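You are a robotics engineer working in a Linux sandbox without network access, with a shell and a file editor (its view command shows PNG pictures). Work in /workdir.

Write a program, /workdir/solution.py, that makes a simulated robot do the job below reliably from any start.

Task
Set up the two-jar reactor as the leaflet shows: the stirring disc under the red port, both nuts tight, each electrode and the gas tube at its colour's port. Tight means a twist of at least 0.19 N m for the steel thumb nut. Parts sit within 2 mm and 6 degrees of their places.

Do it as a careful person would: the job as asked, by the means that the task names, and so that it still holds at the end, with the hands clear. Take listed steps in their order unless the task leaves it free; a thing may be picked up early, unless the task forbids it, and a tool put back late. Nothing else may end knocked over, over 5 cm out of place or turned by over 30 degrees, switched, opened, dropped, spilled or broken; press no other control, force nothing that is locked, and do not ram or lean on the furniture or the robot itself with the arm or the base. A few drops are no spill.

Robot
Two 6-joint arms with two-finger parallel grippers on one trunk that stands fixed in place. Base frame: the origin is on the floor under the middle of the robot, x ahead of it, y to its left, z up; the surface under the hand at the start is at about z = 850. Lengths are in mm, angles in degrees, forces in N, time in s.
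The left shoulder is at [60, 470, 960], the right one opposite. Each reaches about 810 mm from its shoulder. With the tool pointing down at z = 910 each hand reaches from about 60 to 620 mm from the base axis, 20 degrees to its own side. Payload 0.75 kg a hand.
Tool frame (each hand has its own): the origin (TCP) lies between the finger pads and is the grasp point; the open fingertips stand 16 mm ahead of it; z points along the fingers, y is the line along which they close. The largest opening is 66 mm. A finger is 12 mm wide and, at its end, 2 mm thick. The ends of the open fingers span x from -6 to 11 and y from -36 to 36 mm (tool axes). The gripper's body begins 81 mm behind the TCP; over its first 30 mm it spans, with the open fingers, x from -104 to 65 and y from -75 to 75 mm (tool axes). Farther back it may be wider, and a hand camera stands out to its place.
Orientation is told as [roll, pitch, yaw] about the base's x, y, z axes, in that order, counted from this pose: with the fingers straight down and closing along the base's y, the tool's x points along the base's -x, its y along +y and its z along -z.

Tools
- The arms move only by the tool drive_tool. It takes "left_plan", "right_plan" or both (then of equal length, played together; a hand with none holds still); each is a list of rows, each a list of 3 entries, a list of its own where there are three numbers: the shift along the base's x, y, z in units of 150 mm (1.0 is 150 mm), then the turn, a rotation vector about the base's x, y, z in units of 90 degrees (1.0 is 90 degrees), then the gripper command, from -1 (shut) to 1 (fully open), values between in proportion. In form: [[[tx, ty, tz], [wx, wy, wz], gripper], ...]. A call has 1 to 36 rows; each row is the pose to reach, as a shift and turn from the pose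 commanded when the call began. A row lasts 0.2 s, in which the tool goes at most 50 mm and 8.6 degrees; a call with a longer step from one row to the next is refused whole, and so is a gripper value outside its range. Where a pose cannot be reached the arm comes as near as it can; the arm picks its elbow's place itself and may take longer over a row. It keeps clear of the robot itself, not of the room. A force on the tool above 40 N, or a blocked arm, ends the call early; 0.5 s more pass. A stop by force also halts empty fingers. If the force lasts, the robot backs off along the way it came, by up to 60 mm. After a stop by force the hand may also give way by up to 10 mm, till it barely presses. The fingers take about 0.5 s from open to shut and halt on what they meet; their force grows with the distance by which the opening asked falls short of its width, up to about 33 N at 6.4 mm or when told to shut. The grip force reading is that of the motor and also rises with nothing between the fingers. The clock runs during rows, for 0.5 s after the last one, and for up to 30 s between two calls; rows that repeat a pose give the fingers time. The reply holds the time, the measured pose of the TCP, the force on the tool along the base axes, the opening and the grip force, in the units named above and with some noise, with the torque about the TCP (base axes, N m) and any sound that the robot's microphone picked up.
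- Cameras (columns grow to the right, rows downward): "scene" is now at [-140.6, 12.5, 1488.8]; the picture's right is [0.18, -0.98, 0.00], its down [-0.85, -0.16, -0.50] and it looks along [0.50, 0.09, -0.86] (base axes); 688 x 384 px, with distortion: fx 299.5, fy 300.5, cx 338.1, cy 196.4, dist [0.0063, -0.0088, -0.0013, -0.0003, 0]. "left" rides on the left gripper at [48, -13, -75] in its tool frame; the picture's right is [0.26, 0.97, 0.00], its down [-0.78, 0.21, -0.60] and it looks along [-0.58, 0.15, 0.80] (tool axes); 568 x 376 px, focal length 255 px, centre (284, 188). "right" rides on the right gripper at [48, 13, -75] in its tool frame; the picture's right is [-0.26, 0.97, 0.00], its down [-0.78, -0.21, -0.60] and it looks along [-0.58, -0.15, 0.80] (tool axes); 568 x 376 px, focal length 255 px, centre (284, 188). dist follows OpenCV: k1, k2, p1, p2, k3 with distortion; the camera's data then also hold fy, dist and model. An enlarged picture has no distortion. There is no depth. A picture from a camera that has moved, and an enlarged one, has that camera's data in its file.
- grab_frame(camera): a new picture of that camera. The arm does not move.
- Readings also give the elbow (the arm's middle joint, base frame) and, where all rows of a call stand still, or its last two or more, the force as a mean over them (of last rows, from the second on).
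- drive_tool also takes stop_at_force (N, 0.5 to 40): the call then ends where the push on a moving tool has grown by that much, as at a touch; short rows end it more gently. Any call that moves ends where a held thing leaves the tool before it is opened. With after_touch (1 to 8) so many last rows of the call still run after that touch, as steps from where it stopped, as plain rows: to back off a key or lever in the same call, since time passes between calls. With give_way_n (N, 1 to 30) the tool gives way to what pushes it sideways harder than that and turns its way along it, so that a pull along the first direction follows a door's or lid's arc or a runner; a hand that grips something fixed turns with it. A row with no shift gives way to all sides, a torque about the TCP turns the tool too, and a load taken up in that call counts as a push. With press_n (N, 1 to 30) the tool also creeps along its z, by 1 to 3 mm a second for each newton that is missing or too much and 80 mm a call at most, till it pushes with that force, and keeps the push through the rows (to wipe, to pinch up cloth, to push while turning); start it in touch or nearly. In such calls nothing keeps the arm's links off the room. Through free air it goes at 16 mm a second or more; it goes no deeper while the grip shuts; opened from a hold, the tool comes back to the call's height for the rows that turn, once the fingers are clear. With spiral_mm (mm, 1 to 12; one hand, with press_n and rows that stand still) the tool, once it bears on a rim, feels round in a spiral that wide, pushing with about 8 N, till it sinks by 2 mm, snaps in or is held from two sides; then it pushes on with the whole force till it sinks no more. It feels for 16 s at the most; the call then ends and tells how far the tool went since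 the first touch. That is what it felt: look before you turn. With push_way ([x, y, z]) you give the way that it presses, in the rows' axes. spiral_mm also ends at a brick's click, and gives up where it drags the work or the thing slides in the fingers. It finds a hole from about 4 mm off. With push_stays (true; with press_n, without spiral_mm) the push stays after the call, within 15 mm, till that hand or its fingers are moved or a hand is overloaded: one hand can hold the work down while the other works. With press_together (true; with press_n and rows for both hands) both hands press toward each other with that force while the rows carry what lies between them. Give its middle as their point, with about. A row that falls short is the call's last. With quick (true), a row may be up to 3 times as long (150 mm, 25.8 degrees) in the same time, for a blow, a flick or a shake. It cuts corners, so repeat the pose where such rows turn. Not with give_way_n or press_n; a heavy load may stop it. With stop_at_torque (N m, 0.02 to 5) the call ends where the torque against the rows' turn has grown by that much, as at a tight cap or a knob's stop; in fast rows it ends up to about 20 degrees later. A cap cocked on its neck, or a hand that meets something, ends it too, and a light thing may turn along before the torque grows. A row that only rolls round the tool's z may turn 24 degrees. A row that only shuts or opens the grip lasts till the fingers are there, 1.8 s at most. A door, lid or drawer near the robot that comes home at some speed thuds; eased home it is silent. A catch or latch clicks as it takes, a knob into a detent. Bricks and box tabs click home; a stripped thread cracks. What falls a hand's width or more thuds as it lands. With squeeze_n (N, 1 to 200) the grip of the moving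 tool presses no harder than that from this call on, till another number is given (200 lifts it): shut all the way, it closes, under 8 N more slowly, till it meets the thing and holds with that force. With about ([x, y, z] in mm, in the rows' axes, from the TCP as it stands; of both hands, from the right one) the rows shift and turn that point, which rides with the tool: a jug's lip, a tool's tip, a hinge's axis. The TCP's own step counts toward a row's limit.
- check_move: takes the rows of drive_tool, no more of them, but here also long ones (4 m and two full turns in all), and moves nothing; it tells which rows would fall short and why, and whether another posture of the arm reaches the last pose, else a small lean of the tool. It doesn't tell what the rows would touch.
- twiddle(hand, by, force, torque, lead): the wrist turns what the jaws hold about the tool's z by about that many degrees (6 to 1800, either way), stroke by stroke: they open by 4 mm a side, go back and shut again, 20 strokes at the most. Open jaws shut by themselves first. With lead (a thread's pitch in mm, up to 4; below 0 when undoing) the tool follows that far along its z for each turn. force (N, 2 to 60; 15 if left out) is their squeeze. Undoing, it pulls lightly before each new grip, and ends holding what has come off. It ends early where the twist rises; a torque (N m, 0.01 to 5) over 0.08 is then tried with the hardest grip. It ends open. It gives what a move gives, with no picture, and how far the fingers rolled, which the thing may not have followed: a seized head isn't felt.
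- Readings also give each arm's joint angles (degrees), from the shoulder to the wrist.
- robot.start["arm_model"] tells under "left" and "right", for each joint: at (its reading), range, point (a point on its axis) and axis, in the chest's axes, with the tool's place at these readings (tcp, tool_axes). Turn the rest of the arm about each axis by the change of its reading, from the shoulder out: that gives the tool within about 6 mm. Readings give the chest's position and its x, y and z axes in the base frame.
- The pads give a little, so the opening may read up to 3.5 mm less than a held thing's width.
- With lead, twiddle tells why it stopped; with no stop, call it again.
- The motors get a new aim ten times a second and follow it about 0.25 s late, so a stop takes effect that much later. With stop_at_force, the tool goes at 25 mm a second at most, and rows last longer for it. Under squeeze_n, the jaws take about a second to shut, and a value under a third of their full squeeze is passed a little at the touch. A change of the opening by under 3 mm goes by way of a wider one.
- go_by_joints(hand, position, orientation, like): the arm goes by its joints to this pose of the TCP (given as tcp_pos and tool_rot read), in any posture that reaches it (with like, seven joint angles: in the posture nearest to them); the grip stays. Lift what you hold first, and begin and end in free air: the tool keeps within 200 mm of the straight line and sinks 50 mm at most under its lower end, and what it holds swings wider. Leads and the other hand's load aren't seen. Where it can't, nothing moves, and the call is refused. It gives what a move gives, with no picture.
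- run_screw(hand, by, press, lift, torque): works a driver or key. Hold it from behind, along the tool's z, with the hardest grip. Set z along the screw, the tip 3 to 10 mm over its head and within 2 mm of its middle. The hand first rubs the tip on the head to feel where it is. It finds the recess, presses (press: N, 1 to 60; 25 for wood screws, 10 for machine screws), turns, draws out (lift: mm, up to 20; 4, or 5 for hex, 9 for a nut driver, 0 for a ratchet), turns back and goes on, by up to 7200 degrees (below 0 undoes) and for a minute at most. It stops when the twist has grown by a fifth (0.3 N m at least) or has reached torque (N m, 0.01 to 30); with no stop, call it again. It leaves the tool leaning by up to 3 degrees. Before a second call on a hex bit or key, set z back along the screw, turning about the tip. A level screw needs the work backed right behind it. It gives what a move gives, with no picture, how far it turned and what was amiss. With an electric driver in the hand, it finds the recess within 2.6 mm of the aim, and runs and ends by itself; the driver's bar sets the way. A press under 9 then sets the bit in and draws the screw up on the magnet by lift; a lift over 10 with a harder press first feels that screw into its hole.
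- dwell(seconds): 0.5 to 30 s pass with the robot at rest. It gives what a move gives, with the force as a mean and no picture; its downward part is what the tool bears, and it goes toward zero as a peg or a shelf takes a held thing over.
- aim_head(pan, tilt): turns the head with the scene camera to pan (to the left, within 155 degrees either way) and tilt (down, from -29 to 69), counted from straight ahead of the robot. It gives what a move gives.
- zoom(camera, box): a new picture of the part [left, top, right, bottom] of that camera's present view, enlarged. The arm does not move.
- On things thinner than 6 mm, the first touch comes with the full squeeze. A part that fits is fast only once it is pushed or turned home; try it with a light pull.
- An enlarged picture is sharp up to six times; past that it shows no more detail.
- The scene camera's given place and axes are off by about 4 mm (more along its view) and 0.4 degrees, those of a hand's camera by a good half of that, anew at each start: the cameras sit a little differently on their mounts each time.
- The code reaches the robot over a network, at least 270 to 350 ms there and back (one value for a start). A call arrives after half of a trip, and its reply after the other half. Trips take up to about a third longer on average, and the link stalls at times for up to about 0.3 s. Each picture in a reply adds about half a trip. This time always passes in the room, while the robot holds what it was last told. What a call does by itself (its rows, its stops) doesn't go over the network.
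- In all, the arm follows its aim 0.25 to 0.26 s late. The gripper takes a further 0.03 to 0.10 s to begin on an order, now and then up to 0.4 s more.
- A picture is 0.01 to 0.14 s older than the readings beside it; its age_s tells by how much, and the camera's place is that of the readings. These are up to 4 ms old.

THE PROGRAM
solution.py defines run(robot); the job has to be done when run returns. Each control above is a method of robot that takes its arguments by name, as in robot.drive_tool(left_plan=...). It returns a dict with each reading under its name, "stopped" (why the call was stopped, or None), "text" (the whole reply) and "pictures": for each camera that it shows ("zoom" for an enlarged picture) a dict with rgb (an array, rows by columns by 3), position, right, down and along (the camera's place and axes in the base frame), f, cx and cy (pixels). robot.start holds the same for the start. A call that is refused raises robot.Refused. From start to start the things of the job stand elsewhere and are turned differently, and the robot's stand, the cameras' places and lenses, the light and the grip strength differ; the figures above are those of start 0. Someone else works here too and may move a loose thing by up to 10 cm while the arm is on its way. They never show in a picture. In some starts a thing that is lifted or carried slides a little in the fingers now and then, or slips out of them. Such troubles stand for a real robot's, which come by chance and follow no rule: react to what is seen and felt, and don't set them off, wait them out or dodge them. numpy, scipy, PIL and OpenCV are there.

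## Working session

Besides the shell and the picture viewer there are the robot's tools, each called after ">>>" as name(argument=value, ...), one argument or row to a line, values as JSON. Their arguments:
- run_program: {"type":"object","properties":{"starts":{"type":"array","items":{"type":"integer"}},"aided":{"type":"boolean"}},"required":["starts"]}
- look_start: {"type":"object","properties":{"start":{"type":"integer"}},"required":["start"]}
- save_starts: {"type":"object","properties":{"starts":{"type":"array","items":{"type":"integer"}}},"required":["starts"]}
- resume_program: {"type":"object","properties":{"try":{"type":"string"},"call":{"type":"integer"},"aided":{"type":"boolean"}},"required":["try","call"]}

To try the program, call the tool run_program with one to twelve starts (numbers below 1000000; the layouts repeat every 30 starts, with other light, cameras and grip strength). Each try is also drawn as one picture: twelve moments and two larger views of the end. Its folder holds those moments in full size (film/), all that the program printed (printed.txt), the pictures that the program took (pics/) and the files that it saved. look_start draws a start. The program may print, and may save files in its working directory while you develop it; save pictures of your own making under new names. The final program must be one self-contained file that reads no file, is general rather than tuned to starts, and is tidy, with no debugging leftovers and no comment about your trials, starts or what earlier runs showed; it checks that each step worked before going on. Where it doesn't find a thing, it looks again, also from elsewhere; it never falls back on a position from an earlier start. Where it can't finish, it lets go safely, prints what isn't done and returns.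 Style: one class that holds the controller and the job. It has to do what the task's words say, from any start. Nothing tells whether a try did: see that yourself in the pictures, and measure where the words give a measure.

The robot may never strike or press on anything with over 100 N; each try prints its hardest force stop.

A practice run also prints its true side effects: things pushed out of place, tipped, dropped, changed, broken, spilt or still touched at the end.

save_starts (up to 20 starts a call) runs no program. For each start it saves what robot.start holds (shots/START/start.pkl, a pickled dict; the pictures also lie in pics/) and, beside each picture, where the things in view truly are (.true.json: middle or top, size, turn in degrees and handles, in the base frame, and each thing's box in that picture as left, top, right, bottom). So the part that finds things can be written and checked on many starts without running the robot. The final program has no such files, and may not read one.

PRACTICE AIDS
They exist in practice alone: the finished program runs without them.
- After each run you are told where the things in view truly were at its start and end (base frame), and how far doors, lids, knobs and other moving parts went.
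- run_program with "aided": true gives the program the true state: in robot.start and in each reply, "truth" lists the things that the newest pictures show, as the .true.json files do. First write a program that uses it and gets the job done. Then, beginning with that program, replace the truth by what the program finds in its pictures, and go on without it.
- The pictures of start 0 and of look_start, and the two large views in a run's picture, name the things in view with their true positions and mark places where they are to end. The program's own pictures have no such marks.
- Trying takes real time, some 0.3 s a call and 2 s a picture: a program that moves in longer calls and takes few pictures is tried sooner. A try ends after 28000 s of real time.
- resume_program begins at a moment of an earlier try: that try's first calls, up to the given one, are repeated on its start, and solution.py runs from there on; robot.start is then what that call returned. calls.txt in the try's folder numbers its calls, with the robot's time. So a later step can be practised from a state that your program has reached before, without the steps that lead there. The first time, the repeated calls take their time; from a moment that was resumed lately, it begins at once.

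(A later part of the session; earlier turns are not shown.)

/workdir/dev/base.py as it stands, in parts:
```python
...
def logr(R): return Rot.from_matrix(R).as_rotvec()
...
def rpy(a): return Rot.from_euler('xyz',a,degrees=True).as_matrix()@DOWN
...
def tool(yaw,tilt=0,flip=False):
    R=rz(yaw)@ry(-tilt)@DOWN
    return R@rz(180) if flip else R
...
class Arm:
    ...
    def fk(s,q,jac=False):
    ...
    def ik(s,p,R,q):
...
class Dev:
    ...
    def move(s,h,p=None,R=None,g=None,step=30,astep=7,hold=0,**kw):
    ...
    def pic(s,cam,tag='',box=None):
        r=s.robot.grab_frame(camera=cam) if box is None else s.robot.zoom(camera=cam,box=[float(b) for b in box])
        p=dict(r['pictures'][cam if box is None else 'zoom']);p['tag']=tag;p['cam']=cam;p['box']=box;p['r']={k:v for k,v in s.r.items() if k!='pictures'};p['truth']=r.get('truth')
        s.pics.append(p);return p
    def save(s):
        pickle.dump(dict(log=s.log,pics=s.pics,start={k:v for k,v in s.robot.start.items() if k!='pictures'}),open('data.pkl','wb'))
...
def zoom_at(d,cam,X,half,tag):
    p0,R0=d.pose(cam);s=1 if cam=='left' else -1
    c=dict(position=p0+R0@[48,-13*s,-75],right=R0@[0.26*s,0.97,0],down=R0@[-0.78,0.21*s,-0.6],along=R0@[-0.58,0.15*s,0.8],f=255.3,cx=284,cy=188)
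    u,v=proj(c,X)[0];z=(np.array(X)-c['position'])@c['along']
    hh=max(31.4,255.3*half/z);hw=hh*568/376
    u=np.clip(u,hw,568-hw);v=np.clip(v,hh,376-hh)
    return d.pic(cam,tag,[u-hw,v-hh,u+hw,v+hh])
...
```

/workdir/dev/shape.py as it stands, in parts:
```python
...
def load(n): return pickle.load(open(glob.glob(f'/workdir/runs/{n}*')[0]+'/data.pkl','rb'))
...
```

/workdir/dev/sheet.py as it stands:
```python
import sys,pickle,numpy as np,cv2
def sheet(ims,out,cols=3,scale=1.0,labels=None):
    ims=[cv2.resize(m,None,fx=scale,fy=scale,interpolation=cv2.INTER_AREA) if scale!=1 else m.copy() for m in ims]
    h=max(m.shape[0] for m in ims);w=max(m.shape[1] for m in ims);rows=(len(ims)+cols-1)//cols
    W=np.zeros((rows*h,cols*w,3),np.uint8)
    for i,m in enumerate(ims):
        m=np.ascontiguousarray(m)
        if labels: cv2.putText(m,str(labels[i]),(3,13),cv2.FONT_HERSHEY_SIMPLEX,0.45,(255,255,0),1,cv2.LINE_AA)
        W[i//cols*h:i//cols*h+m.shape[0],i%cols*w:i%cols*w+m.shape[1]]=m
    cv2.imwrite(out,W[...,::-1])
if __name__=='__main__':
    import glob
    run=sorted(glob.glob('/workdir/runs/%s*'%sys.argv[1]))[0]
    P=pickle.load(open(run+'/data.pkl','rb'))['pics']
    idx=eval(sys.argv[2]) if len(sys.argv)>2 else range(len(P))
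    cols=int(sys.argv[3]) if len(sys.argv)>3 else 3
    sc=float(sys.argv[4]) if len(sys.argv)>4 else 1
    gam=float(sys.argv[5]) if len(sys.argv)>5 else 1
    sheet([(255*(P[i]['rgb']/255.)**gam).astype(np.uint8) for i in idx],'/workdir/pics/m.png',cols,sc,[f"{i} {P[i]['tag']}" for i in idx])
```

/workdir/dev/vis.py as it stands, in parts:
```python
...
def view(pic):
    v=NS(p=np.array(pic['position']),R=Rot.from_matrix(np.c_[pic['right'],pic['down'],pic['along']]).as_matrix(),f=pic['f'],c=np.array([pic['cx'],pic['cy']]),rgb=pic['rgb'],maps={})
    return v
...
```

```bash
cd /workdir/dev; cat > a3.py <<'E'
from base import *
from vis import view
import sys
np.set_printoptions(precision=2,suppress=True,linewidth=200,floatmode='fixed',sign=' ')
O=pickle.load(open('poses.pkl','rb'))
def feats(o):
    h=o['cam'];A=Arm(o['model']);r=o['pic']['r'];R=rpy(r[h+'_tool_rot']);p=np.array(r[h+'_tcp_pos']);v=view(dict(o['pic'],rgb=None))
    E=o['R']@v.R.T;y=np.r_[o['p']-v.p,logr(E)];q=np.array(r[h+'_joint angles'])[J]
    pp,RR,Jm,P=A.fk(q,True);ax=Jm[3:].T
    col=lambda a,c:np.r_[np.cross(a,v.p-c),a]
    Jq=np.array([col(a,c) for a,c in zip(ax,P)]).T*np.pi/180
    masses=[(0.9,(P[1]+P[2])/2+.2*(P[2]-P[1]),1),(0.35,P[2]+.35*(P[4]-P[2]),2),(0.41,P[2]+.85*(P[4]-P[2]),3),(0.12,P[4]+R@[0,0,45],4),(0.55,P[4]+R@[-12,0,95],5)]
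    tau=np.array([sum(m*9.81e-3*np.cross(c-P[i],[0,0,-1])@ax[i] for m,c,k in masses if k>=i) for i in range(6)])
    F=dict(off=Jq,sag=(Jq*tau)[:,1:5],sgn=(Jq*np.tanh(tau*10))[:,1:6],mt=np.r_[R,0*R],mr=np.r_[0*R,R]*np.pi/180,wt=np.r_[np.eye(3),np.zeros((3,3))],
      wr=np.array([col(a,P[0]) for a in np.eye(3)[:2]]).T*np.pi/180,
      len=np.r_[np.c_[(P[2]-P[1])/306,(P[4]-P[2])/300],np.zeros((3,2))],gain=Jq*np.radians(q-[65,20,60,0,90,30]),sin=np.c_[Jq*np.sin(np.radians(q)),Jq*np.cos(np.radians(q))])
    return y,F,tau
sig=dict(off=2,sag=.3,sgn=.3,mt=2,mr=.3,wt=1,wr=.3,len=1,gain=.5,sin=.3)
W=np.array([4,4,4,1000,1000,1000.])
data={(st,h):[feats(o) for o in O if o['st']==st and o['cam']==h and o['sc']>.7] for st in(0,9,1) for h in('left','right')}
for keys in (['off','mt','mr'],['off','mt','mr','sag'],['off','mt','mr','wt'],['off','mt','mr','sag','wt'],['off','mt','mr','sag','wt','wr','len'],['off','mt','mr','sag','wt','sgn'],['off','mt','mr','sag','wt','gain'],['off','mt','mr','sag','wt','sin']):
    print(keys)
    for k,d in data.items():
        A=np.vstack([np.hstack([F[n] for n in keys])*W[:,None] for y,F,_ in d]);b=np.concatenate([y*W for y,F,_ in d]);s=np.concatenate([[sig[n]]*d[0][1][n].shape[1] for n in keys])
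        x=np.linalg.solve(A.T@A+np.diag(1/s**2),A.T@b);e=(b-A@x).reshape(-1,6)/W
        print(' ',k[0],k[1][0],len(d),'%.2f mm %.3f deg'%(np.sqrt((e[:,:3]**2).sum(1).mean()),np.degrees(np.sqrt((e[:,3:]**2).sum(1).mean()))),x if keys==['off','mt','mr','sag','wt'] else '',end='\n' if keys==['off','mt','mr','sag','wt'] else '')
    print()
E
python3 a3.py
```

```text
['off', 'mt', 'mr']
  0 l 24 0.94 mm 0.125 deg   0 r 24 1.02 mm 0.161 deg   9 l 24 1.65 mm 0.335 deg   9 r 24 0.72 mm 0.117 deg   1 l 24 0.98 mm 0.163 deg   1 r 21 0.87 mm 0.094 deg 
['off', 'mt', 'mr', 'sag']
  0 l 24 0.94 mm 0.123 deg   0 r 24 0.97 mm 0.159 deg   9 l 24 1.60 mm 0.320 deg   9 r 24 0.72 mm 0.108 deg   1 l 24 0.78 mm 0.172 deg   1 r 21 0.79 mm 0.106 deg 
['off', 'mt', 'mr', 'wt']
  0 l 24 0.61 mm 0.105 deg   0 r 24 0.92 mm 0.143 deg   9 l 24 0.86 mm 0.139 deg   9 r 24 0.40 mm 0.104 deg   1 l 24 0.53 mm 0.125 deg   1 r 21 0.45 mm 0.087 deg 
['off', 'mt', 'mr', 'sag', 'wt']
  0 l 24 0.58 mm 0.086 deg [-0.61  0.19 -0.33  1.54 -0.21  2.93  0.82  1.62 -4.70 -0.06  0.07 -0.09 -0.02  0.10 -0.50 -0.35 -2.53  0.76 -0.99]
  0 r 24 0.91 mm 0.137 deg [-0.28 -0.74 -0.46  1.82 -0.13 -0.03 -0.22 -0.00  0.91  0.03 -0.08  0.01  0.01  0.08  0.42 -0.27  1.52 -0.73 -2.90]
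  9 l 24 0.83 mm 0.140 deg [ 1.99  0.32  0.01 -6.61 -2.29 -0.52 -2.28  1.03  2.39 -0.23 -0.30  0.03  0.03 -0.10  0.14  0.19 -8.62 -6.49  0.47]
  9 r 24 0.39 mm 0.077 deg [-0.39 -0.23  0.36  1.78 -1.00  3.70 -3.19 -1.52  0.65  0.06 -0.20  0.09 -0.01  0.03 -0.53 -0.33  0.59 -2.40 -0.19]
  1 l 24 0.53 mm 0.113 deg [ 0.17 -0.31 -0.30 -0.33  1.01 -3.00  2.47  0.91  0.15  0.04 -0.05 -0.00  0.01  0.06  0.34  0.20  3.89 -0.38 -2.02]
  1 r 21 0.42 mm 0.085 deg [-0.60 -0.12  0.21  2.20 -0.70  1.80  1.77 -0.78 -0.09 -0.13 -0.32  0.09 -0.02  0.03 -0.08 -0.24 -0.73 -2.41  0.60]

['off', 'mt', 'mr', 'sag', 'wt', 'wr', 'len']
  0 l 24 0.49 mm 0.085 deg   0 r 24 0.70 mm 0.116 deg   9 l 24 0.56 mm 0.124 deg   9 r 24 0.36 mm 0.076 deg   1 l 24 0.44 mm 0.094 deg   1 r 21 0.40 mm 0.085 deg 
['off', 'mt', 'mr', 'sag', 'wt', 'sgn']
  0 l 24 0.58 mm 0.086 deg   0 r 24 0.90 mm 0.137 deg   9 l 24 0.84 mm 0.139 deg   9 r 24 0.38 mm 0.077 deg   1 l 24 0.53 mm 0.107 deg   1 r 21 0.43 mm 0.081 deg 
['off', 'mt', 'mr', 'sag', 'wt', 'gain']
  0 l 24 0.56 mm 0.084 deg   0 r 24 0.88 mm 0.132 deg   9 l 24 0.78 mm 0.136 deg   9 r 24 0.37 mm 0.075 deg   1 l 24 0.53 mm 0.110 deg   1 r 21 0.42 mm 0.084 deg 
['off', 'mt', 'mr', 'sag', 'wt', 'sin']
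  0 l 24 0.55 mm 0.082 deg   0 r 24 0.87 mm 0.125 deg   9 l 24 0.76 mm 0.132 deg   9 r 24 0.37 mm 0.073 deg   1 l 24 0.51 mm 0.107 deg   1 r 21 0.40 mm 0.085 deg 
```

```bash
cd /workdir/dev; python3 - <<'E'
s=open('a3.py').read()
s=s.replace("    return y,F,tau","    F['offp']=np.array([np.r_[np.cross(a,p-c),0,0,0] for a,c in zip(ax,P)]).T[:,:5]*np.pi/180\n    F['lin']=np.r_[np.kron(np.eye(3),(p-[330,0,1080])/100),np.zeros((3,9))]\n    F['jt']=np.r_[np.c_[ax[1],np.cross(ax[1],[0,0,1]),ax[4],np.cross(ax[4],ax[3]),np.cross(ax[4],ax[5])],np.zeros((3,5))]\n    return y,F,tau").replace("sig=dict(","sig=dict(offp=2,lin=1,jt=3,").replace("wt=1,","wt=5,").replace("off=2,","off=3,")
i=s.index("for keys in");j=s.index("\n",i)
s=s[:i]+"for keys in (['off','mt','mr','wt'],['off','mt','mr','offp'],['off','mt','mr','offp','wt'],['off','mt','mr','lin','wt'],['off','mt','mr','jt','wt'],['off','mt','mr','offp','wt','wr','sag']):"+s[j:]
s=s.replace("keys==['off','mt','mr','sag','wt']","keys[3]=='offp' and len(keys)<6")
open('a4.py','w').write(s)
E
python3 a4.py
```

```text
['off', 'mt', 'mr', 'wt']
  0 l 24 0.61 mm 0.105 deg   0 r 24 0.91 mm 0.142 deg   9 l 24 0.86 mm 0.133 deg   9 r 24 0.40 mm 0.104 deg   1 l 24 0.54 mm 0.123 deg   1 r 21 0.45 mm 0.086 deg 
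['off', 'mt', 'mr', 'offp']
  0 l 24 0.63 mm 0.107 deg [-0.73  0.12 -0.12  1.52 -0.15  2.85  0.87  1.49 -4.80 -0.04  0.04 -0.04  0.19  0.12  0.01  0.39  0.58]
  0 r 24 0.76 mm 0.140 deg [-0.11 -0.48 -0.39  1.84 -0.17  0.10 -0.10 -0.06  1.19  0.07 -0.06  0.03 -0.01  0.13  0.17 -0.90  0.22]
  9 l 24 1.15 mm 0.143 deg [ 1.41  0.30 -0.01 -6.60 -2.32 -1.16 -2.56  0.15  1.87 -0.22 -0.29 -0.04  1.52  0.10 -0.03  0.82 -0.30]
  9 r 24 0.38 mm 0.104 deg [-0.36 -0.09  0.31  1.75 -1.05  3.76 -3.11 -1.66 -0.15  0.06 -0.26  0.05 -0.24 -0.10  0.08  0.16  0.61]
  1 l 24 0.60 mm 0.121 deg [ 0.26 -0.19 -0.16 -0.33  1.01 -2.93  2.44  1.14  1.80  0.01  0.01  0.00 -0.20  0.05  0.06 -0.41 -0.71]
  1 r 21 0.44 mm 0.084 deg [-0.51 -0.01  0.14  2.18 -0.78  1.90  2.06 -0.79 -1.28 -0.11 -0.33  0.07 -0.18 -0.12 -0.06  0.03  0.82]

['off', 'mt', 'mr', 'offp', 'wt']
  0 l 24 0.50 mm 0.105 deg [-0.66 -0.08  0.11  1.52 -0.18  2.92  0.71  1.79 -3.94 -0.04  0.03 -0.04 -0.21 -0.15 -0.06  0.49 -0.25 -3.22  0.57 -2.43]
  0 r 24 0.66 mm 0.140 deg [-0.09 -0.54 -0.30  1.83 -0.19  0.14 -0.27 -0.19  1.16  0.06 -0.06  0.01 -0.23 -0.28 -0.18 -0.94 -0.27 -2.50 -0.74 -5.74]
  9 l 24 0.57 mm 0.130 deg [ 1.70  0.62 -0.38 -6.62 -2.27 -0.85 -2.14  1.06  0.81 -0.23 -0.29 -0.02 -0.23  0.29 -0.16  0.91  0.59 -9.09 -8.04  0.72]
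  9 r 24 0.35 mm 0.104 deg [-0.40 -0.07  0.27  1.76 -1.04  3.74 -3.13 -1.50  0.10  0.05 -0.26  0.03 -0.01 -0.07  0.08  0.15  0.57  1.57 -1.14  0.36]
  1 l 24 0.42 mm 0.121 deg [ 0.25 -0.06 -0.33 -0.33  1.05 -2.94  2.50  1.01 -0.01  0.01  0.01  0.00 -0.09  0.29  0.17 -0.23  0.09  3.00 -0.67  1.73]
  1 r 21 0.40 mm 0.084 deg [-0.53 -0.10  0.23  2.19 -0.78  1.89  1.99 -0.66 -0.45 -0.11 -0.33  0.06 -0.07 -0.31 -0.16  0.07  0.45  0.17 -1.58 -2.44]

['off', 'mt', 'mr', 'lin', 'wt']
  0 l 24 0.44 mm 0.105 deg   0 r 24 0.65 mm 0.140 deg   9 l 24 0.40 mm 0.130 deg   9 r 24 0.32 mm 0.104 deg   1 l 24 0.32 mm 0.121 deg   1 r 21 0.35 mm 0.084 deg 
['off', 'mt', 'mr', 'jt', 'wt']
  0 l 24 0.49 mm 0.105 deg   0 r 24 0.68 mm 0.140 deg   9 l 24 0.53 mm 0.130 deg   9 r 24 0.34 mm 0.104 deg   1 l 24 0.42 mm 0.121 deg   1 r 21 0.40 mm 0.085 deg 
['off', 'mt', 'mr', 'offp', 'wt', 'wr', 'sag']
  0 l 24 0.48 mm 0.083 deg   0 r 24 0.64 mm 0.117 deg   9 l 24 0.51 mm 0.116 deg   9 r 24 0.34 mm 0.072 deg   1 l 24 0.43 mm 0.082 deg   1 r 21 0.39 mm 0.082 deg 
```

```bash
cd /workdir
cat > solution.py <<'E'
import sys,os,time
sys.path.insert(0,'/workdir/dev')
from base import *
def run(robot):
    d=Dev(robot);t0=time.time()
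    d.move('left',[230,300,1130],tool(0));d.move('right',[230,-300,1130],tool(0))
    for h,s in(('left',1),('right',-1)):
        d.move(h,[330,60*s,1130],tool(0,10))
        for w in (66,52,38,24,10,0):
            d.move(h,g=w/33-1,hold=4);d.pic(h,f'w{w}')
            if w in(66,24) : d.pic(h,f'w{w} z',[170,80,397,230])
        d.move(h,[230,300*s,1130],tool(0),g=1)
    d.move('right',[230,-140,1120],tool(90,55))
    d.move('left',[230,130,1100],tool(0),g=-0.4)
    X=np.array([230,130,1150.])
    zoom_at(d,'right',X,85,'side');zoom_at(d,'right',X-[0,0,35],40,'side')
    d.move('left',R=tool(90));zoom_at(d,'right',X,85,'front');zoom_at(d,'right',X-[0,0,35],40,'front')
    d.save()
E
```

```text
(no output)
```

>>> run_program(
  starts=[0],
  aided=true,
)

```text
start 0: the program ran to its end; ended at 59 s after 41 calls; force stops 0; side effects: none; picture: runs/007_start0/film.png
truly, at the start (base frame, mm): cell jar middle [257.0, 287.0, 891.0], turned -3.0 degrees; sealing collar middle [342.0, 473.0, 857.0], turned 102.0 degrees; cell jar middle [341.0, 171.0, 891.0], turned 94.0 degrees; sealing collar middle [386.0, 379.0, 863.0], turned -17.0 degrees; stirring disc middle [323.0, 330.0, 861.0], turned 68.0 degrees; cell lid middle [243.0, -255.0, 861.0], turned -90.0 degrees; bushing middle [329.0, 226.0, 865.0], turned 105.0 degrees; bushing middle [214.0, 59.0, 865.0], turned 155.0 degrees; working electrode middle [380.0, -345.0, 912.0], turned -90.0 degrees; reference electrode middle [380.0, -165.0, 912.0], turned -90.0 degrees; counter electrode middle [380.0, -225.0, 912.0], turned -90.0 degrees; gas tube middle [380.0, -285.0, 915.0], turned -90.0 degrees; salt bridge middle [322.0, -255.0, 930.0], turned -90.0 degrees; steel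 thumb nut middle [368.0, 107.0, 862.0], turned 74.0 degrees; steel thumb nut middle [387.0, -117.0, 862.0], turned -25.0 degrees; set-up board middle [305.0, 10.0, 891.0], turned -90.0 degrees
truly, at the end (base frame, mm): cell jar middle [257.0, 287.0, 891.0], turned -3.0 degrees; sealing collar middle [342.0, 473.0, 857.0], turned 102.0 degrees; cell jar middle [341.0, 171.0, 891.0], turned 94.0 degrees; sealing collar middle [386.0, 379.0, 863.0], turned -17.0 degrees; stirring disc middle [323.0, 330.0, 861.0], turned 68.0 degrees; cell lid middle [243.0, -255.0, 861.0], turned -90.0 degrees; bushing middle [329.0, 226.0, 865.0], turned 105.0 degrees; bushing middle [214.0, 59.0, 865.0], turned 155.0 degrees; bushing middle [435.0, -191.0, 859.0], turned 172.0 degrees; reference electrode middle [380.0, -165.0, 912.0], turned -90.0 degrees; salt bridge middle [322.0, -255.0, 930.0], turned -90.0 degrees; steel thumb nut middle [368.0, 107.0, 862.0], turned 74.0 degrees; steel thumb nut middle [387.0, -117.0, 862.0], turned -25.0 degrees; jar stand middle [285.0, 10.0, 913.0], turned -90.0 degrees; set-up board middle [305.0, 10.0, 891.0], turned -90.0 degrees; two-jar reactor leaflet middle [517.0, 90.0, 983.0], turned -90.0 degrees
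```

```bash
cd /workdir; python3 dev/sheet.py 007 "[0,1,4,5,16,17,18,19]" 3 1.1 0.55; python3 -c "
import pickle
P=pickle.load(open('runs/007_start0/data.pkl','rb'))['pics']
for p in P: print(p['tag'],p['r'][p['cam']+'_grip_width'],end='; ')
for p in P[16:]: print(p['f'],p['position'],p['along'],p['r']['left_tcp_pos'],p['r']['left_grip_width'])"
```

```text
w66 66.2; w66 z 66.2; w52 51.9; w38 38.1; w24 24.2; w24 z 24.2; w10 9.8; w0 0.2; w66 65.9; w66 z 65.9; w52 51.8; w38 38.0; w24 24.0; w24 z 24.0; w10 9.8; w0 0.0; side 66.1; side 66.1; front 66.1; front 66.1; 792.0 [ 217.7 -229.2 1126.7] [0.1361 0.9906 0.0119] [227.6, 133.2, 1102.3] 20.3
1528.1 [ 217.7 -229.2 1126.6] [0.1362 0.9906 0.0117] [227.6, 133.2, 1102.3] 20.3
792.0 [ 217.7 -229.2 1126.2] [0.1367 0.9905 0.011 ] [229.1, 131.2, 1101.6] 20.3
1528.1 [ 217.9 -229.2 1126.2] [0.1367 0.9905 0.0113] [229.1, 131.2, 1101.6] 20.3
```

View /workdir/pics/m.png

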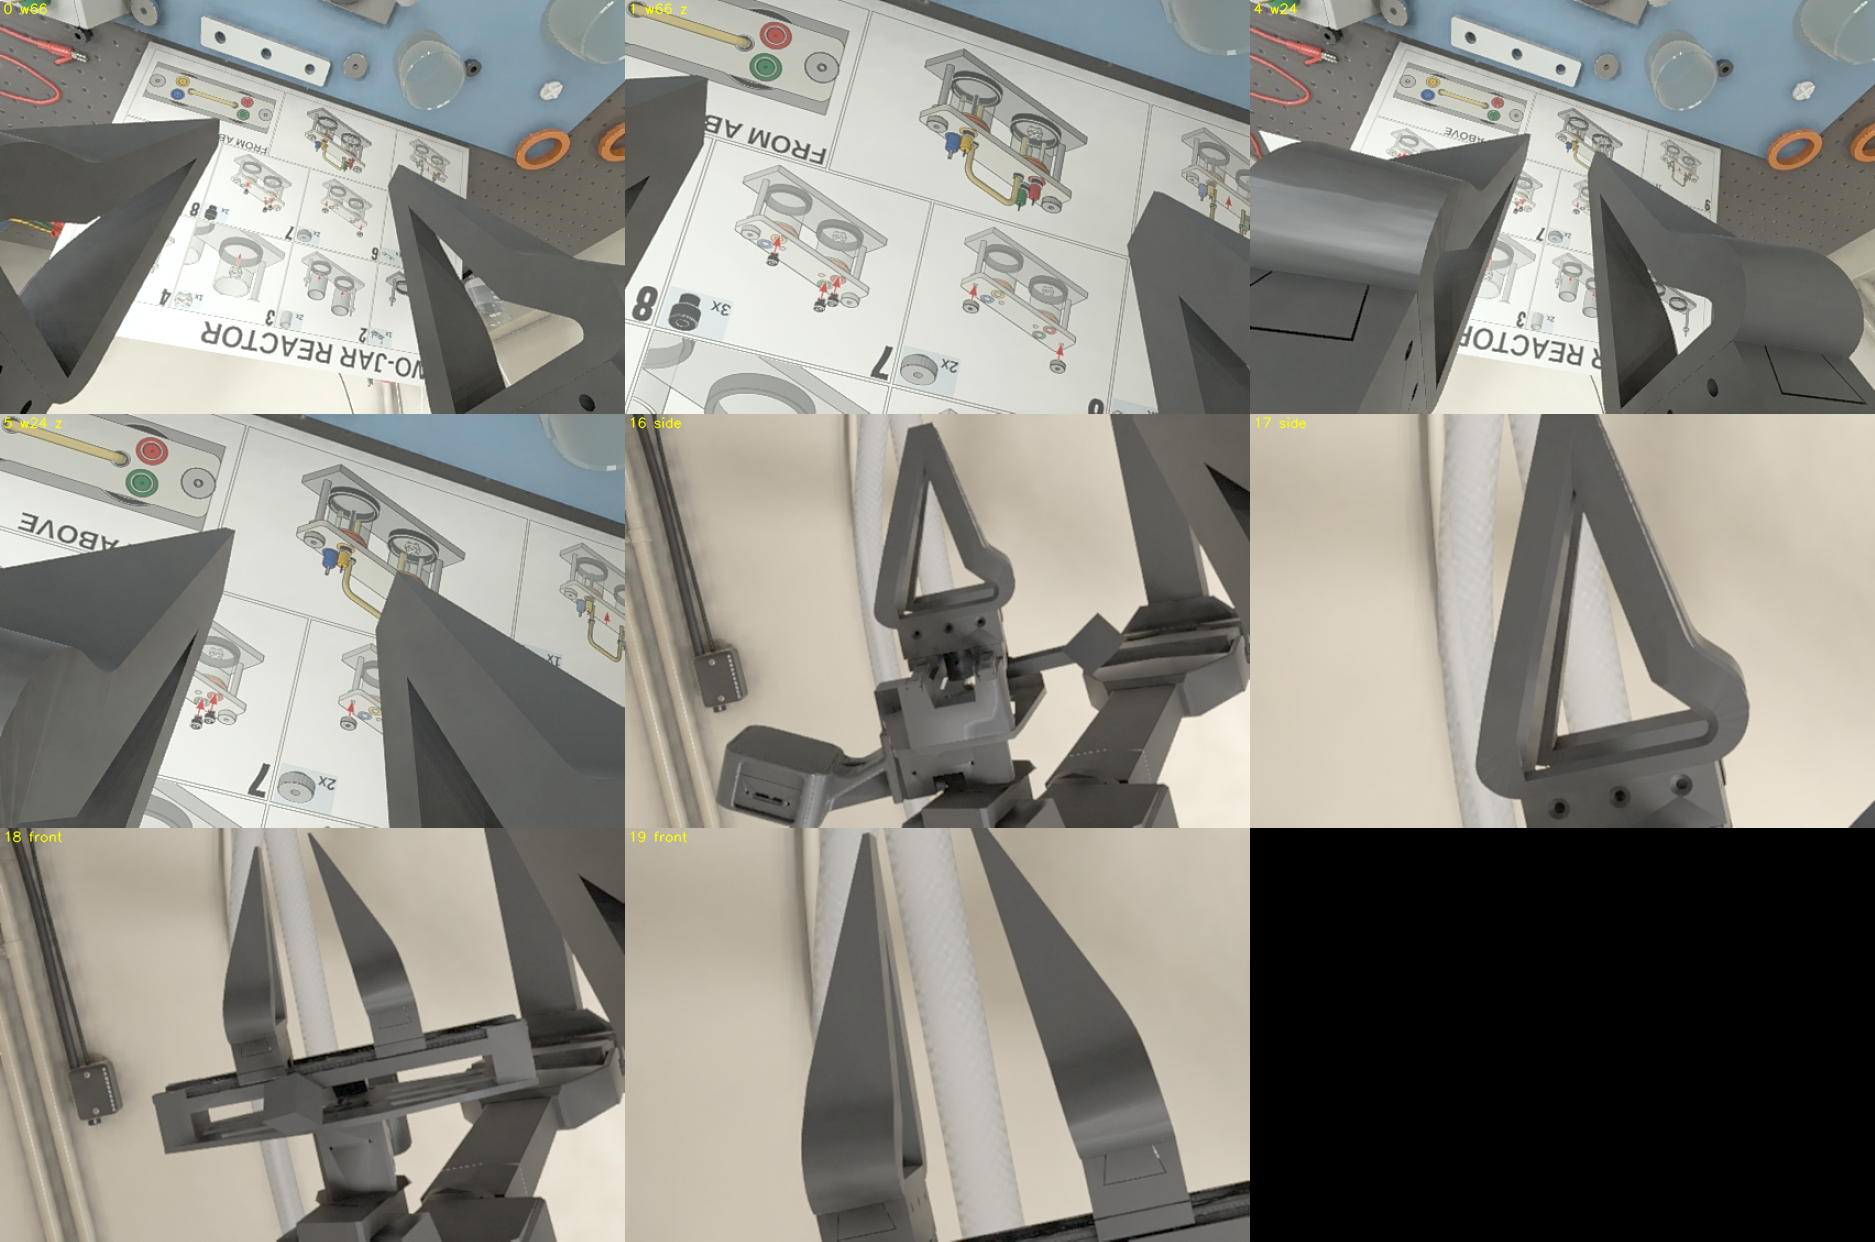

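```bash
cd /workdir
cat > solution.py <<'E'
import sys,os,time
sys.path.insert(0,'/workdir/dev')
from base import *
np.set_printoptions(precision=2,suppress=True,linewidth=200,floatmode='fixed',sign=' ')
def run(robot):
    d=Dev(robot);h='left';A=Arm(robot.start['arm_model'][h])
    d.move(h,d.cmd[h][0]*[1,1,0]+[0,0,1130]);d.move('right',[230,-400,1130],tool(0))
    mode={266.5:0,349.1:1,350.2:2}[robot.start['left_tcp_pos'][0]]
    def q_of(p,R): return A.ik(p,R,np.array(d.r[h+'_joint angles'])[J])[0]
    f=open('out.txt','w')
    if mode==0:
        for P in ([270,90,1040],[270,90,1020],[270,90,1040],[290,110,1040],[250,70,1040]):
            d.move(h,P,tool(-20));qc=q_of(*d.cmd[h])
            for k in range(7):
                print(P,d.r['time_s'],d.pose(h)[0]-P,q_of(*d.pose(h))-qc,file=f);d.r=robot.dwell(seconds=[.5,.5,1,2,4,8,.5][k])
    else:
        rng=np.random.default_rng(0)
        for t in range(12):
            P=np.array([270,90,1030.])+rng.uniform(-25,25,3);R=tool(-40,[0,30][t%2]);d.move(h,P+[0,0,20],R);d.move(h,P,R);qt=q_of(P,R);out=[]
            for k in range(7):
                p,Rm=d.pose(h);out.append(p-P)
                if mode==1:
                    d.move(h,d.cmd[h][0]+P-p,R@Rm.T@d.cmd[h][1])
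                else:
                    q=q_of(p,Rm);qc=q_of(*d.cmd[h]);e=qt-q;band=np.array([.2,.3,.3,.2,.2,.2]);sag=np.array([0,.1,.3,0,0,0])
                    lead=(qc-q+sag)*np.sign(e)
                    qn=np.where(np.abs(e)>.04,q-sag+np.sign(e)*np.maximum(lead,band)+e,qc)
                    p1,R1=A.fk(qn);d.move(h,p1,R1)
                print('   ',q_of(*d.pose(h))-qt,q_of(*d.pose(h))-q_of(*d.cmd[h]),file=f)
            print(' '.join('%.1f/%.1f'%(np.hypot(*o[:2]),o[2]) for o in out),file=f)
    f.close();d.save()
E
```

```text
(no output)
```

>>> run_program(
  starts=[0,9,1],
  aided=true,
)

```text
start 0: the program ran to its end; ended at 123 s after 42 calls; force stops 0; side effects: none; picture: runs/008_start0/film.png
truly, at the start (base frame, mm): cell jar middle [257.0, 287.0, 891.0], turned -3.0 degrees; sealing collar middle [342.0, 473.0, 857.0], turned 102.0 degrees; cell jar middle [341.0, 171.0, 891.0], turned 94.0 degrees; sealing collar middle [386.0, 379.0, 863.0], turned -17.0 degrees; stirring disc middle [323.0, 330.0, 861.0], turned 68.0 degrees; cell lid middle [243.0, -255.0, 861.0], turned -90.0 degrees; bushing middle [329.0, 226.0, 865.0], turned 105.0 degrees; bushing middle [214.0, 59.0, 865.0], turned 155.0 degrees; working electrode middle [380.0, -345.0, 912.0], turned -90.0 degrees; reference electrode middle [380.0, -165.0, 912.0], turned -90.0 degrees; counter electrode middle [380.0, -225.0, 912.0], turned -90.0 degrees; gas tube middle [380.0, -285.0, 915.0], turned -90.0 degrees; salt bridge middle [322.0, -255.0, 930.0], turned -90.0 degrees; steel thumb nut middle [368.0, 107.0, 862.0], turned 74.0 degrees; steel thumb nut middle [387.0, -117.0, 862.0], turned -25.0 degrees; set-up board middle [305.0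, 10.0, 891.0], turned -90.0 degrees
truly, at the end (base frame, mm): cell jar middle [257.0, 287.0, 891.0], turned -3.0 degrees; sealing collar middle [342.0, 473.0, 857.0], turned 102.0 degrees; cell jar middle [341.0, 171.0, 891.0], turned 94.0 degrees; sealing collar middle [386.0, 379.0, 863.0], turned -17.0 degrees; stirring disc middle [323.0, 330.0, 861.0], turned 68.0 degrees; cell lid middle [243.0, -255.0, 861.0], turned -90.0 degrees; bushing middle [329.0, 226.0, 865.0], turned 105.0 degrees; bushing middle [214.0, 59.0, 865.0], turned 155.0 degrees; working electrode middle [380.0, -345.0, 912.0], turned -90.0 degrees; reference electrode middle [380.0, -165.0, 912.0], turned -90.0 degrees; counter electrode middle [380.0, -225.0, 912.0], turned -90.0 degrees; gas tube middle [380.0, -285.0, 915.0], turned -90.0 degrees; salt bridge middle [322.0, -255.0, 930.0], turned -90.0 degrees; steel thumb nut middle [368.0, 107.0, 862.0], turned 74.0 degrees; steel thumb nut middle [387.0, -117.0, 862.0], turned -25.0 degrees; jar stand middle [285.0, 10.0, 913.0], turned -90.0 degrees

start 9: the program ran to its end; ended at 132 s after 110 calls; force stops 0; side effects: none; picture: runs/008_start9/film.png
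truly, at the start (base frame, mm): cell jar middle [288.0, 233.0, 891.0], turned 30.0 degrees; sealing collar middle [369.0, 360.0, 863.0], turned 91.0 degrees; cell jar middle [405.0, 240.0, 891.0], turned -90.0 degrees; sealing collar middle [272.0, 432.0, 863.0], turned 29.0 degrees; stirring disc middle [355.0, 412.0, 861.0], turned -90.0 degrees; cell lid middle [293.0, -205.0, 861.0], turned -90.0 degrees; bushing middle [499.0, 378.0, 859.0], turned -83.0 degrees; bushing middle [262.0, 327.0, 865.0], turned 26.0 degrees; bushing middle [400.0, 23.0, 865.0], turned -45.0 degrees; working electrode middle [430.0, -295.0, 912.0], turned -90.0 degrees; reference electrode middle [430.0, -115.0, 912.0], turned -90.0 degrees; counter electrode middle [430.0, -175.0, 912.0], turned -90.0 degrees; gas tube middle [430.0, -235.0, 915.0], turned -90.0 degrees; salt bridge middle [372.0, -205.0, 930.0], turned -90.0 degrees; steel thumb nut middle [400.0, 129.0, 862.0], turned 87.0 degrees; steel thumb nut middle [430.0, -45.0, 862.0], turned -90.0 degrees
truly, at the end (base frame, mm): cell jar middle [288.0, 233.0, 891.0], turned 30.0 degrees; sealing collar middle [369.0, 360.0, 863.0], turned 91.0 degrees; cell jar middle [405.0, 240.0, 891.0], turned -90.0 degrees; sealing collar middle [272.0, 432.0, 863.0], turned 29.0 degrees; stirring disc middle [355.0, 412.0, 861.0], turned -90.0 degrees; cell lid middle [293.0, -205.0, 861.0], turned -90.0 degrees; bushing middle [499.0, 378.0, 859.0], turned -83.0 degrees; bushing middle [400.0, 23.0, 865.0], turned -45.0 degrees; working electrode middle [430.0, -295.0, 912.0], turned -90.0 degrees; reference electrode middle [430.0, -115.0, 912.0], turned -90.0 degrees; counter electrode middle [430.0, -175.0, 912.0],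 turned -90.0 degrees; gas tube middle [430.0, -235.0, 915.0], turned -90.0 degrees; salt bridge middle [372.0, -205.0, 930.0], turned -90.0 degrees; steel thumb nut middle [400.0, 129.0, 862.0], turned 87.0 degrees; steel thumb nut middle [430.0, -45.0, 862.0], turned -90.0 degrees; jar stand middle [335.0, 60.0, 913.0], turned -90.0 degrees

start 1: the program ran to its end; ended at 127 s after 110 calls; force stops 0; side effects: none; picture: runs/008_start1/film.png
truly, at the start (base frame, mm): cell jar middle [378.0, 298.0, 891.0], turned -40.0 degrees; sealing collar middle [379.0, 439.0, 863.0], turned 55.0 degrees; cell jar middle [491.0, 229.0, 891.0], turned -28.0 degrees; sealing collar middle [524.0, 431.0, 863.0], turned 49.0 degrees; stirring disc middle [446.0, 349.0, 861.0], turned 126.0 degrees; cell lid middle [393.0, -205.0, 861.0], turned -90.0 degrees; bushing middle [378.0, 191.0, 865.0], turned 80.0 degrees; bushing middle [349.0, -6.0, 865.0], turned -178.0 degrees; working electrode middle [530.0, -295.0, 912.0], turned -90.0 degrees; reference electrode middle [530.0, -115.0, 912.0], turned -90.0 degrees; counter electrode middle [530.0, -175.0, 912.0], turned -90.0 degrees; gas tube middle [530.0, -235.0, 915.0], turned -90.0 degrees; salt bridge middle [472.0, -205.0, 930.0], turned -90.0 degrees; steel thumb nut middle [530.0, 165.0, 862.0], turned -90.0 degrees; steel thumb nut middle [525.0, -55.0, 862.0], turned -80.0 degrees; jar stand middle [435.0, 60.0, 913.0], turned -90.0 degrees
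truly, at the end (base frame, mm): cell jar middle [378.0, 298.0, 891.0], turned -40.0 degrees; sealing collar middle [379.0, 439.0, 863.0], turned 55.0 degrees; cell jar middle [491.0, 229.0, 891.0], turned -28.0 degrees; sealing collar middle [524.0, 431.0, 863.0], turned 49.0 degrees; stirring disc middle [446.0, 349.0, 861.0], turned 126.0 degrees; cell lid middle [393.0, -205.0, 861.0], turned -90.0 degrees; bushing middle [537.0, 60.0, 868.0], turned -70.0 degrees; bushing middle [378.0, 191.0, 865.0], turned 80.0 degrees; bushing middle [349.0, -6.0, 865.0], turned -178.0 degrees; working electrode middle [530.0, -295.0, 912.0], turned -90.0 degrees; reference electrode middle [530.0, -115.0, 912.0], turned -90.0 degrees; counter electrode middle [530.0, -175.0, 912.0], turned -90.0 degrees; gas tube middle [530.0, -235.0, 915.0], turned -90.0 degrees; salt bridge middle [472.0, -205.0, 930.0], turned -90.0 degrees; steel thumb nut middle [530.0, 165.0, 862.0], turned -90.0 degrees; steel thumb nut middle [525.0, -55.0, 862.0], turned -80.0 degrees
```

```bash
cd /workdir; head -28 runs/008_start0/out.txt; grep / runs/008_start9/out.txt; echo; grep / runs/008_start1/out.txt; head -24 runs/008_start1/out.txt
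```

```text
[270, 90, 1040] 5.7 [ 0.10  0.90  6.30] [-0.18 -0.37 -0.67  0.24  0.70  0.13]
[270, 90, 1040] 7.0 [ 0.10  0.60  5.20] [-0.16 -0.32 -0.53  0.24  0.51  0.05]
[270, 90, 1040] 8.3 [ 0.00  0.60  4.90] [-0.15 -0.34 -0.45  0.24  0.45  0.06]
[270, 90, 1040] 10.3 [ 0.20  0.80  4.80] [-0.21 -0.30 -0.49  0.30  0.52 -0.00]
[270, 90, 1040] 13.1 [ 0.10  0.80  4.30] [-0.17 -0.26 -0.44  0.23  0.51  0.04]
[270, 90, 1040] 18.0 [-0.10  0.40  3.80] [-0.15 -0.16 -0.50  0.29  0.53  0.06]
[270, 90, 1040] 26.8 [-0.40  0.50  2.90] [-0.12 -0.11 -0.40  0.28  0.53 -0.01]
[270, 90, 1020] 29.2 [-0.50  0.90  2.40] [-0.13 -0.22 -0.14  0.28  0.38 -0.04]
[270, 90, 1020] 30.6 [-0.60  0.90  1.60] [-0.12 -0.22  0.02  0.28  0.23 -0.03]
[270, 90, 1020] 32.0 [-0.70  0.90  1.40] [-0.11 -0.23  0.07  0.28  0.18 -0.02]
[270, 90, 1020] 33.8 [-0.70  0.90  1.20] [-0.07 -0.18  0.03  0.21  0.23  0.02]
[270, 90, 1020] 36.7 [-0.60  0.90  0.80] [-0.08 -0.17  0.09  0.21  0.16  0.01]
[270, 90, 1020] 41.5 [-0.70  0.90  0.40] [-0.10 -0.12  0.10  0.27  0.18 -0.01]
[270, 90, 1020] 50.4 [-0.70  1.10 -0.10] [-0.12 -0.15  0.24  0.27  0.07 -0.03]
[270, 90, 1040] 52.7 [-1.00  1.80 -2.90] [-0.15 -0.06  0.64  0.32 -0.07 -0.04]
[270, 90, 1040] 54.1 [-0.90  1.60 -2.30] [-0.14 -0.01  0.46  0.32  0.07 -0.14]
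[270, 90, 1040] 55.7 [-0.90  1.40 -2.00] [-0.10 -0.03  0.43  0.25  0.05 -0.10]
[270, 90, 1040] 57.6 [-0.90  1.20 -1.80] [-0.09  0.01  0.34  0.25  0.10 -0.09]
[270, 90, 1040] 60.4 [-0.90  1.00 -1.50] [-0.08  0.04  0.22  0.25  0.17 -0.07]
[270, 90, 1040] 65.2 [-0.90  1.10 -1.00] [-0.09 -0.08  0.30  0.26  0.08 -0.08]
[270, 90, 1040] 74.1 [-0.90  0.90 -0.80] [-0.07 -0.04  0.21  0.26  0.13 -0.07]
[290, 110, 1040] 76.5 [ 1.40 -2.10 -5.50] [-0.14  1.27 -0.77  0.29  0.53  0.06]
[290, 110, 1040] 77.9 [ 1.20 -1.80 -5.80] [-0.11  1.14 -0.52  0.23  0.34 -0.01]
[290, 110, 1040] 79.4 [ 1.10 -1.70 -5.70] [-0.11  1.11 -0.50  0.23  0.34 -0.01]
[290, 110, 1040] 81.2 [ 1.00 -1.60 -5.60] [-0.10  1.08 -0.47  0.23  0.35 -0.01]
[290, 110, 1040] 84.1 [ 0.50 -1.30 -5.50] [-0.07  0.97 -0.34  0.23  0.32  0.03]
[290, 110, 1040] 88.9 [ 0.30 -1.10 -5.10] [-0.10  0.87 -0.27  0.31  0.29  0.00]
[290, 110, 1040] 97.8 [ 0.30 -1.00 -4.40] [-0.11  0.75 -0.23  0.33  0.24 -0.01]
1.3/4.6 1.1/-4.3 0.2/-3.4 0.9/-2.3 0.7/-2.0 0.5/-1.6 1.1/-1.4
0.9/-1.1 0.5/-3.2 1.5/-3.2 1.8/-1.1 1.1/1.1 0.8/1.4 0.7/1.9
1.3/3.7 0.4/-0.8 0.5/-2.0 0.8/-2.3 0.4/-0.3 0.5/-0.4 0.5/-0.3
1.5/1.7 1.0/-0.1 1.1/-2.3 0.9/-2.1 0.5/-1.8 1.3/1.2 1.7/1.5
0.6/-0.7 0.8/-1.5 1.2/-0.5 1.1/1.2 0.8/1.1 0.3/-0.6 0.8/-0.7
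1.8/0.3 0.8/1.0 0.7/-0.3 1.5/-2.7 0.8/-2.1 1.5/-1.2 1.0/-0.3
2.4/4.0 2.4/-4.9 0.6/-1.7 1.4/-1.6 0.8/-0.6 1.7/-0.8 1.7/-0.5
0.7/-0.6 0.4/-0.9 0.7/-1.0 1.5/-1.3 1.7/-1.1 0.8/-0.9 0.3/-0.4
0.2/2.1 0.3/-1.1 0.3/-1.4 2.0/-0.4 0.7/-0.2 0.4/-0.3 0.5/-0.1
1.0/-0.6 0.8/-1.2 0.6/-1.3 0.6/-1.3 0.5/-0.8 1.4/-0.6 1.1/0.3
2.6/2.9 1.8/-4.5 0.4/-1.0 0.5/-0.8 0.4/-0.5 0.7/-0.4 0.9/-0.3
1.4/1.0 1.5/1.8 0.8/0.8 1.3/-2.1 1.8/-3.3 1.0/0.4 1.0/0.8

1.5/3.9 1.0/-2.2 1.0/-0.8 2.1/0.1 0.9/-0.5 2.7/-2.4 2.6/-2.2
0.8/-2.1 0.3/-1.0 0.4/0.2 0.4/0.5 0.8/0.7 2.4/0.6 0.6/1.0
0.2/2.8 0.4/0.7 0.5/0.1 0.5/-0.3 2.0/0.2 2.5/0.3 0.5/-2.2
1.9/1.8 1.1/0.4 0.9/-0.3 0.1/-1.0 0.4/-0.3 0.4/-0.4 1.3/-1.8
0.8/-0.6 0.8/0.1 0.9/0.3 0.1/0.6 1.1/0.5 1.3/-0.2 1.3/-1.4
0.7/1.6 1.4/1.5 0.8/0.2 3.0/-1.1 0.9/0.4 1.9/0.5 1.0/-1.0
1.3/4.4 0.3/-0.5 0.6/-1.9 0.8/-1.5 1.3/1.1 2.0/-0.2 0.2/-1.8
0.7/-0.9 0.5/-1.2 0.4/-2.1 1.5/-0.8 1.6/-1.1 0.2/0.4 1.4/1.3
0.2/-0.3 0.8/-3.8 0.5/-2.4 0.3/-0.4 0.7/0.0 1.1/-0.9 1.3/-0.9
1.0/-2.0 0.4/-1.9 0.8/-1.4 2.7/-0.6 0.6/0.9 0.8/2.3 1.3/0.7
0.4/4.2 1.2/-1.5 0.8/-1.8 1.1/-1.7 1.2/-1.4 0.6/-0.7 1.0/-0.5
0.4/-0.1 0.0/-3.0 0.5/-1.0 1.0/-0.0 0.6/0.6 0.9/0.3 1.1/-0.6
    [-0.20  0.09  0.30  0.20 -0.14 -0.41] [-0.42 -0.59  0.90  0.56 -0.34 -0.21]
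    [-0.10  0.02  0.13 -0.06 -0.02 -0.29] [-0.52  0.42  1.02  0.50 -0.36 -0.50]
    [ 0.05  0.05 -0.08  0.48  0.17 -0.18] [-0.47  0.45  0.94  0.28 -0.17 -0.68]
    [-0.32  0.05  0.03  0.45 -0.04  0.15] [-0.12  0.50  0.03  0.73  0.16 -0.53]
    [-0.23  0.04  0.40 -0.18 -0.06 -0.32] [-0.43  0.54  0.40  0.55 -0.26 -0.12]
    [ 0.02 -0.05  0.51  0.40  0.03 -0.11] [-0.41  0.49  1.11  0.20 -0.23 -0.31]
    [ 0.07  0.04  0.07  0.20  0.14 -0.04] [-0.36 -0.16  1.17  0.40 -0.12 -0.35]
1.5/3.9 1.0/-2.2 1.0/-0.8 2.1/0.1 0.9/-0.5 2.7/-2.4 2.6/-2.2
    [-0.01  0.12  0.04  0.04 -0.07  0.01] [-0.30  0.52  0.64  0.71  0.13 -0.64]
    [ 0.03 -0.03  0.04  0.01 -0.13  0.03] [-0.26  0.48  0.68  0.72 -0.33 -0.63]
    [ 0.03 -0.04 -0.01  0.02 -0.08  0.00] [-0.26  0.48  0.63  0.73 -0.41 -0.65]
    [ 0.01 -0.07 -0.08 -0.05  0.32 -0.09] [-0.28  0.44  0.56  0.66 -0.09 -0.75]
    [ 0.08 -0.14 -0.02  0.66  0.01  0.28] [-0.21 -0.34 -0.02  0.46  0.21 -0.47]
    [-0.13 -0.12  0.01  0.28 -0.30 -0.56] [ 0.07 -0.46  0.01  0.74 -0.10 -0.36]
    [-0.10 -0.09  0.02  0.16 -0.27 -0.45] [-0.30 -0.55  0.02  0.91 -0.47 -0.81]
0.8/-2.1 0.3/-1.0 0.4/0.2 0.4/0.5 0.8/0.7 2.4/0.6 0.6/1.0
    [-0.13 -0.09 -0.01  0.19  0.03 -0.23] [-0.33 -0.29 -0.42  0.47  0.43 -0.50]
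    [-0.03 -0.11  0.13  0.19 -0.09 -0.13] [-0.36 -0.40 -0.29  0.66  0.31 -0.63]
    [-0.00 -0.03  0.10 -0.09 -0.03  0.50] [-0.33 -0.43  0.70  0.57 -0.23 -0.13]
    [ 0.02  0.26 -0.41  0.44  0.21 -0.29] [-0.31 -0.14  0.29  0.24  0.01 -0.09]
    [-0.00  0.27 -0.45  0.47  0.01 -0.31] [-0.33  0.67 -0.45  0.72  0.21 -0.51]
    [ 0.03  0.21  0.11 -0.06 -0.20  0.13] [-0.30  0.89 -0.33  0.66  0.00 -0.38]
    [ 0.06  0.15 -0.00  0.35 -0.06 -0.05] [-0.27  1.03  0.60  0.15 -0.26  0.15]
0.2/2.8 0.4/0.7 0.5/0.1 0.5/-0.3 2.0/0.2 2.5/0.3 0.5/-2.2
```

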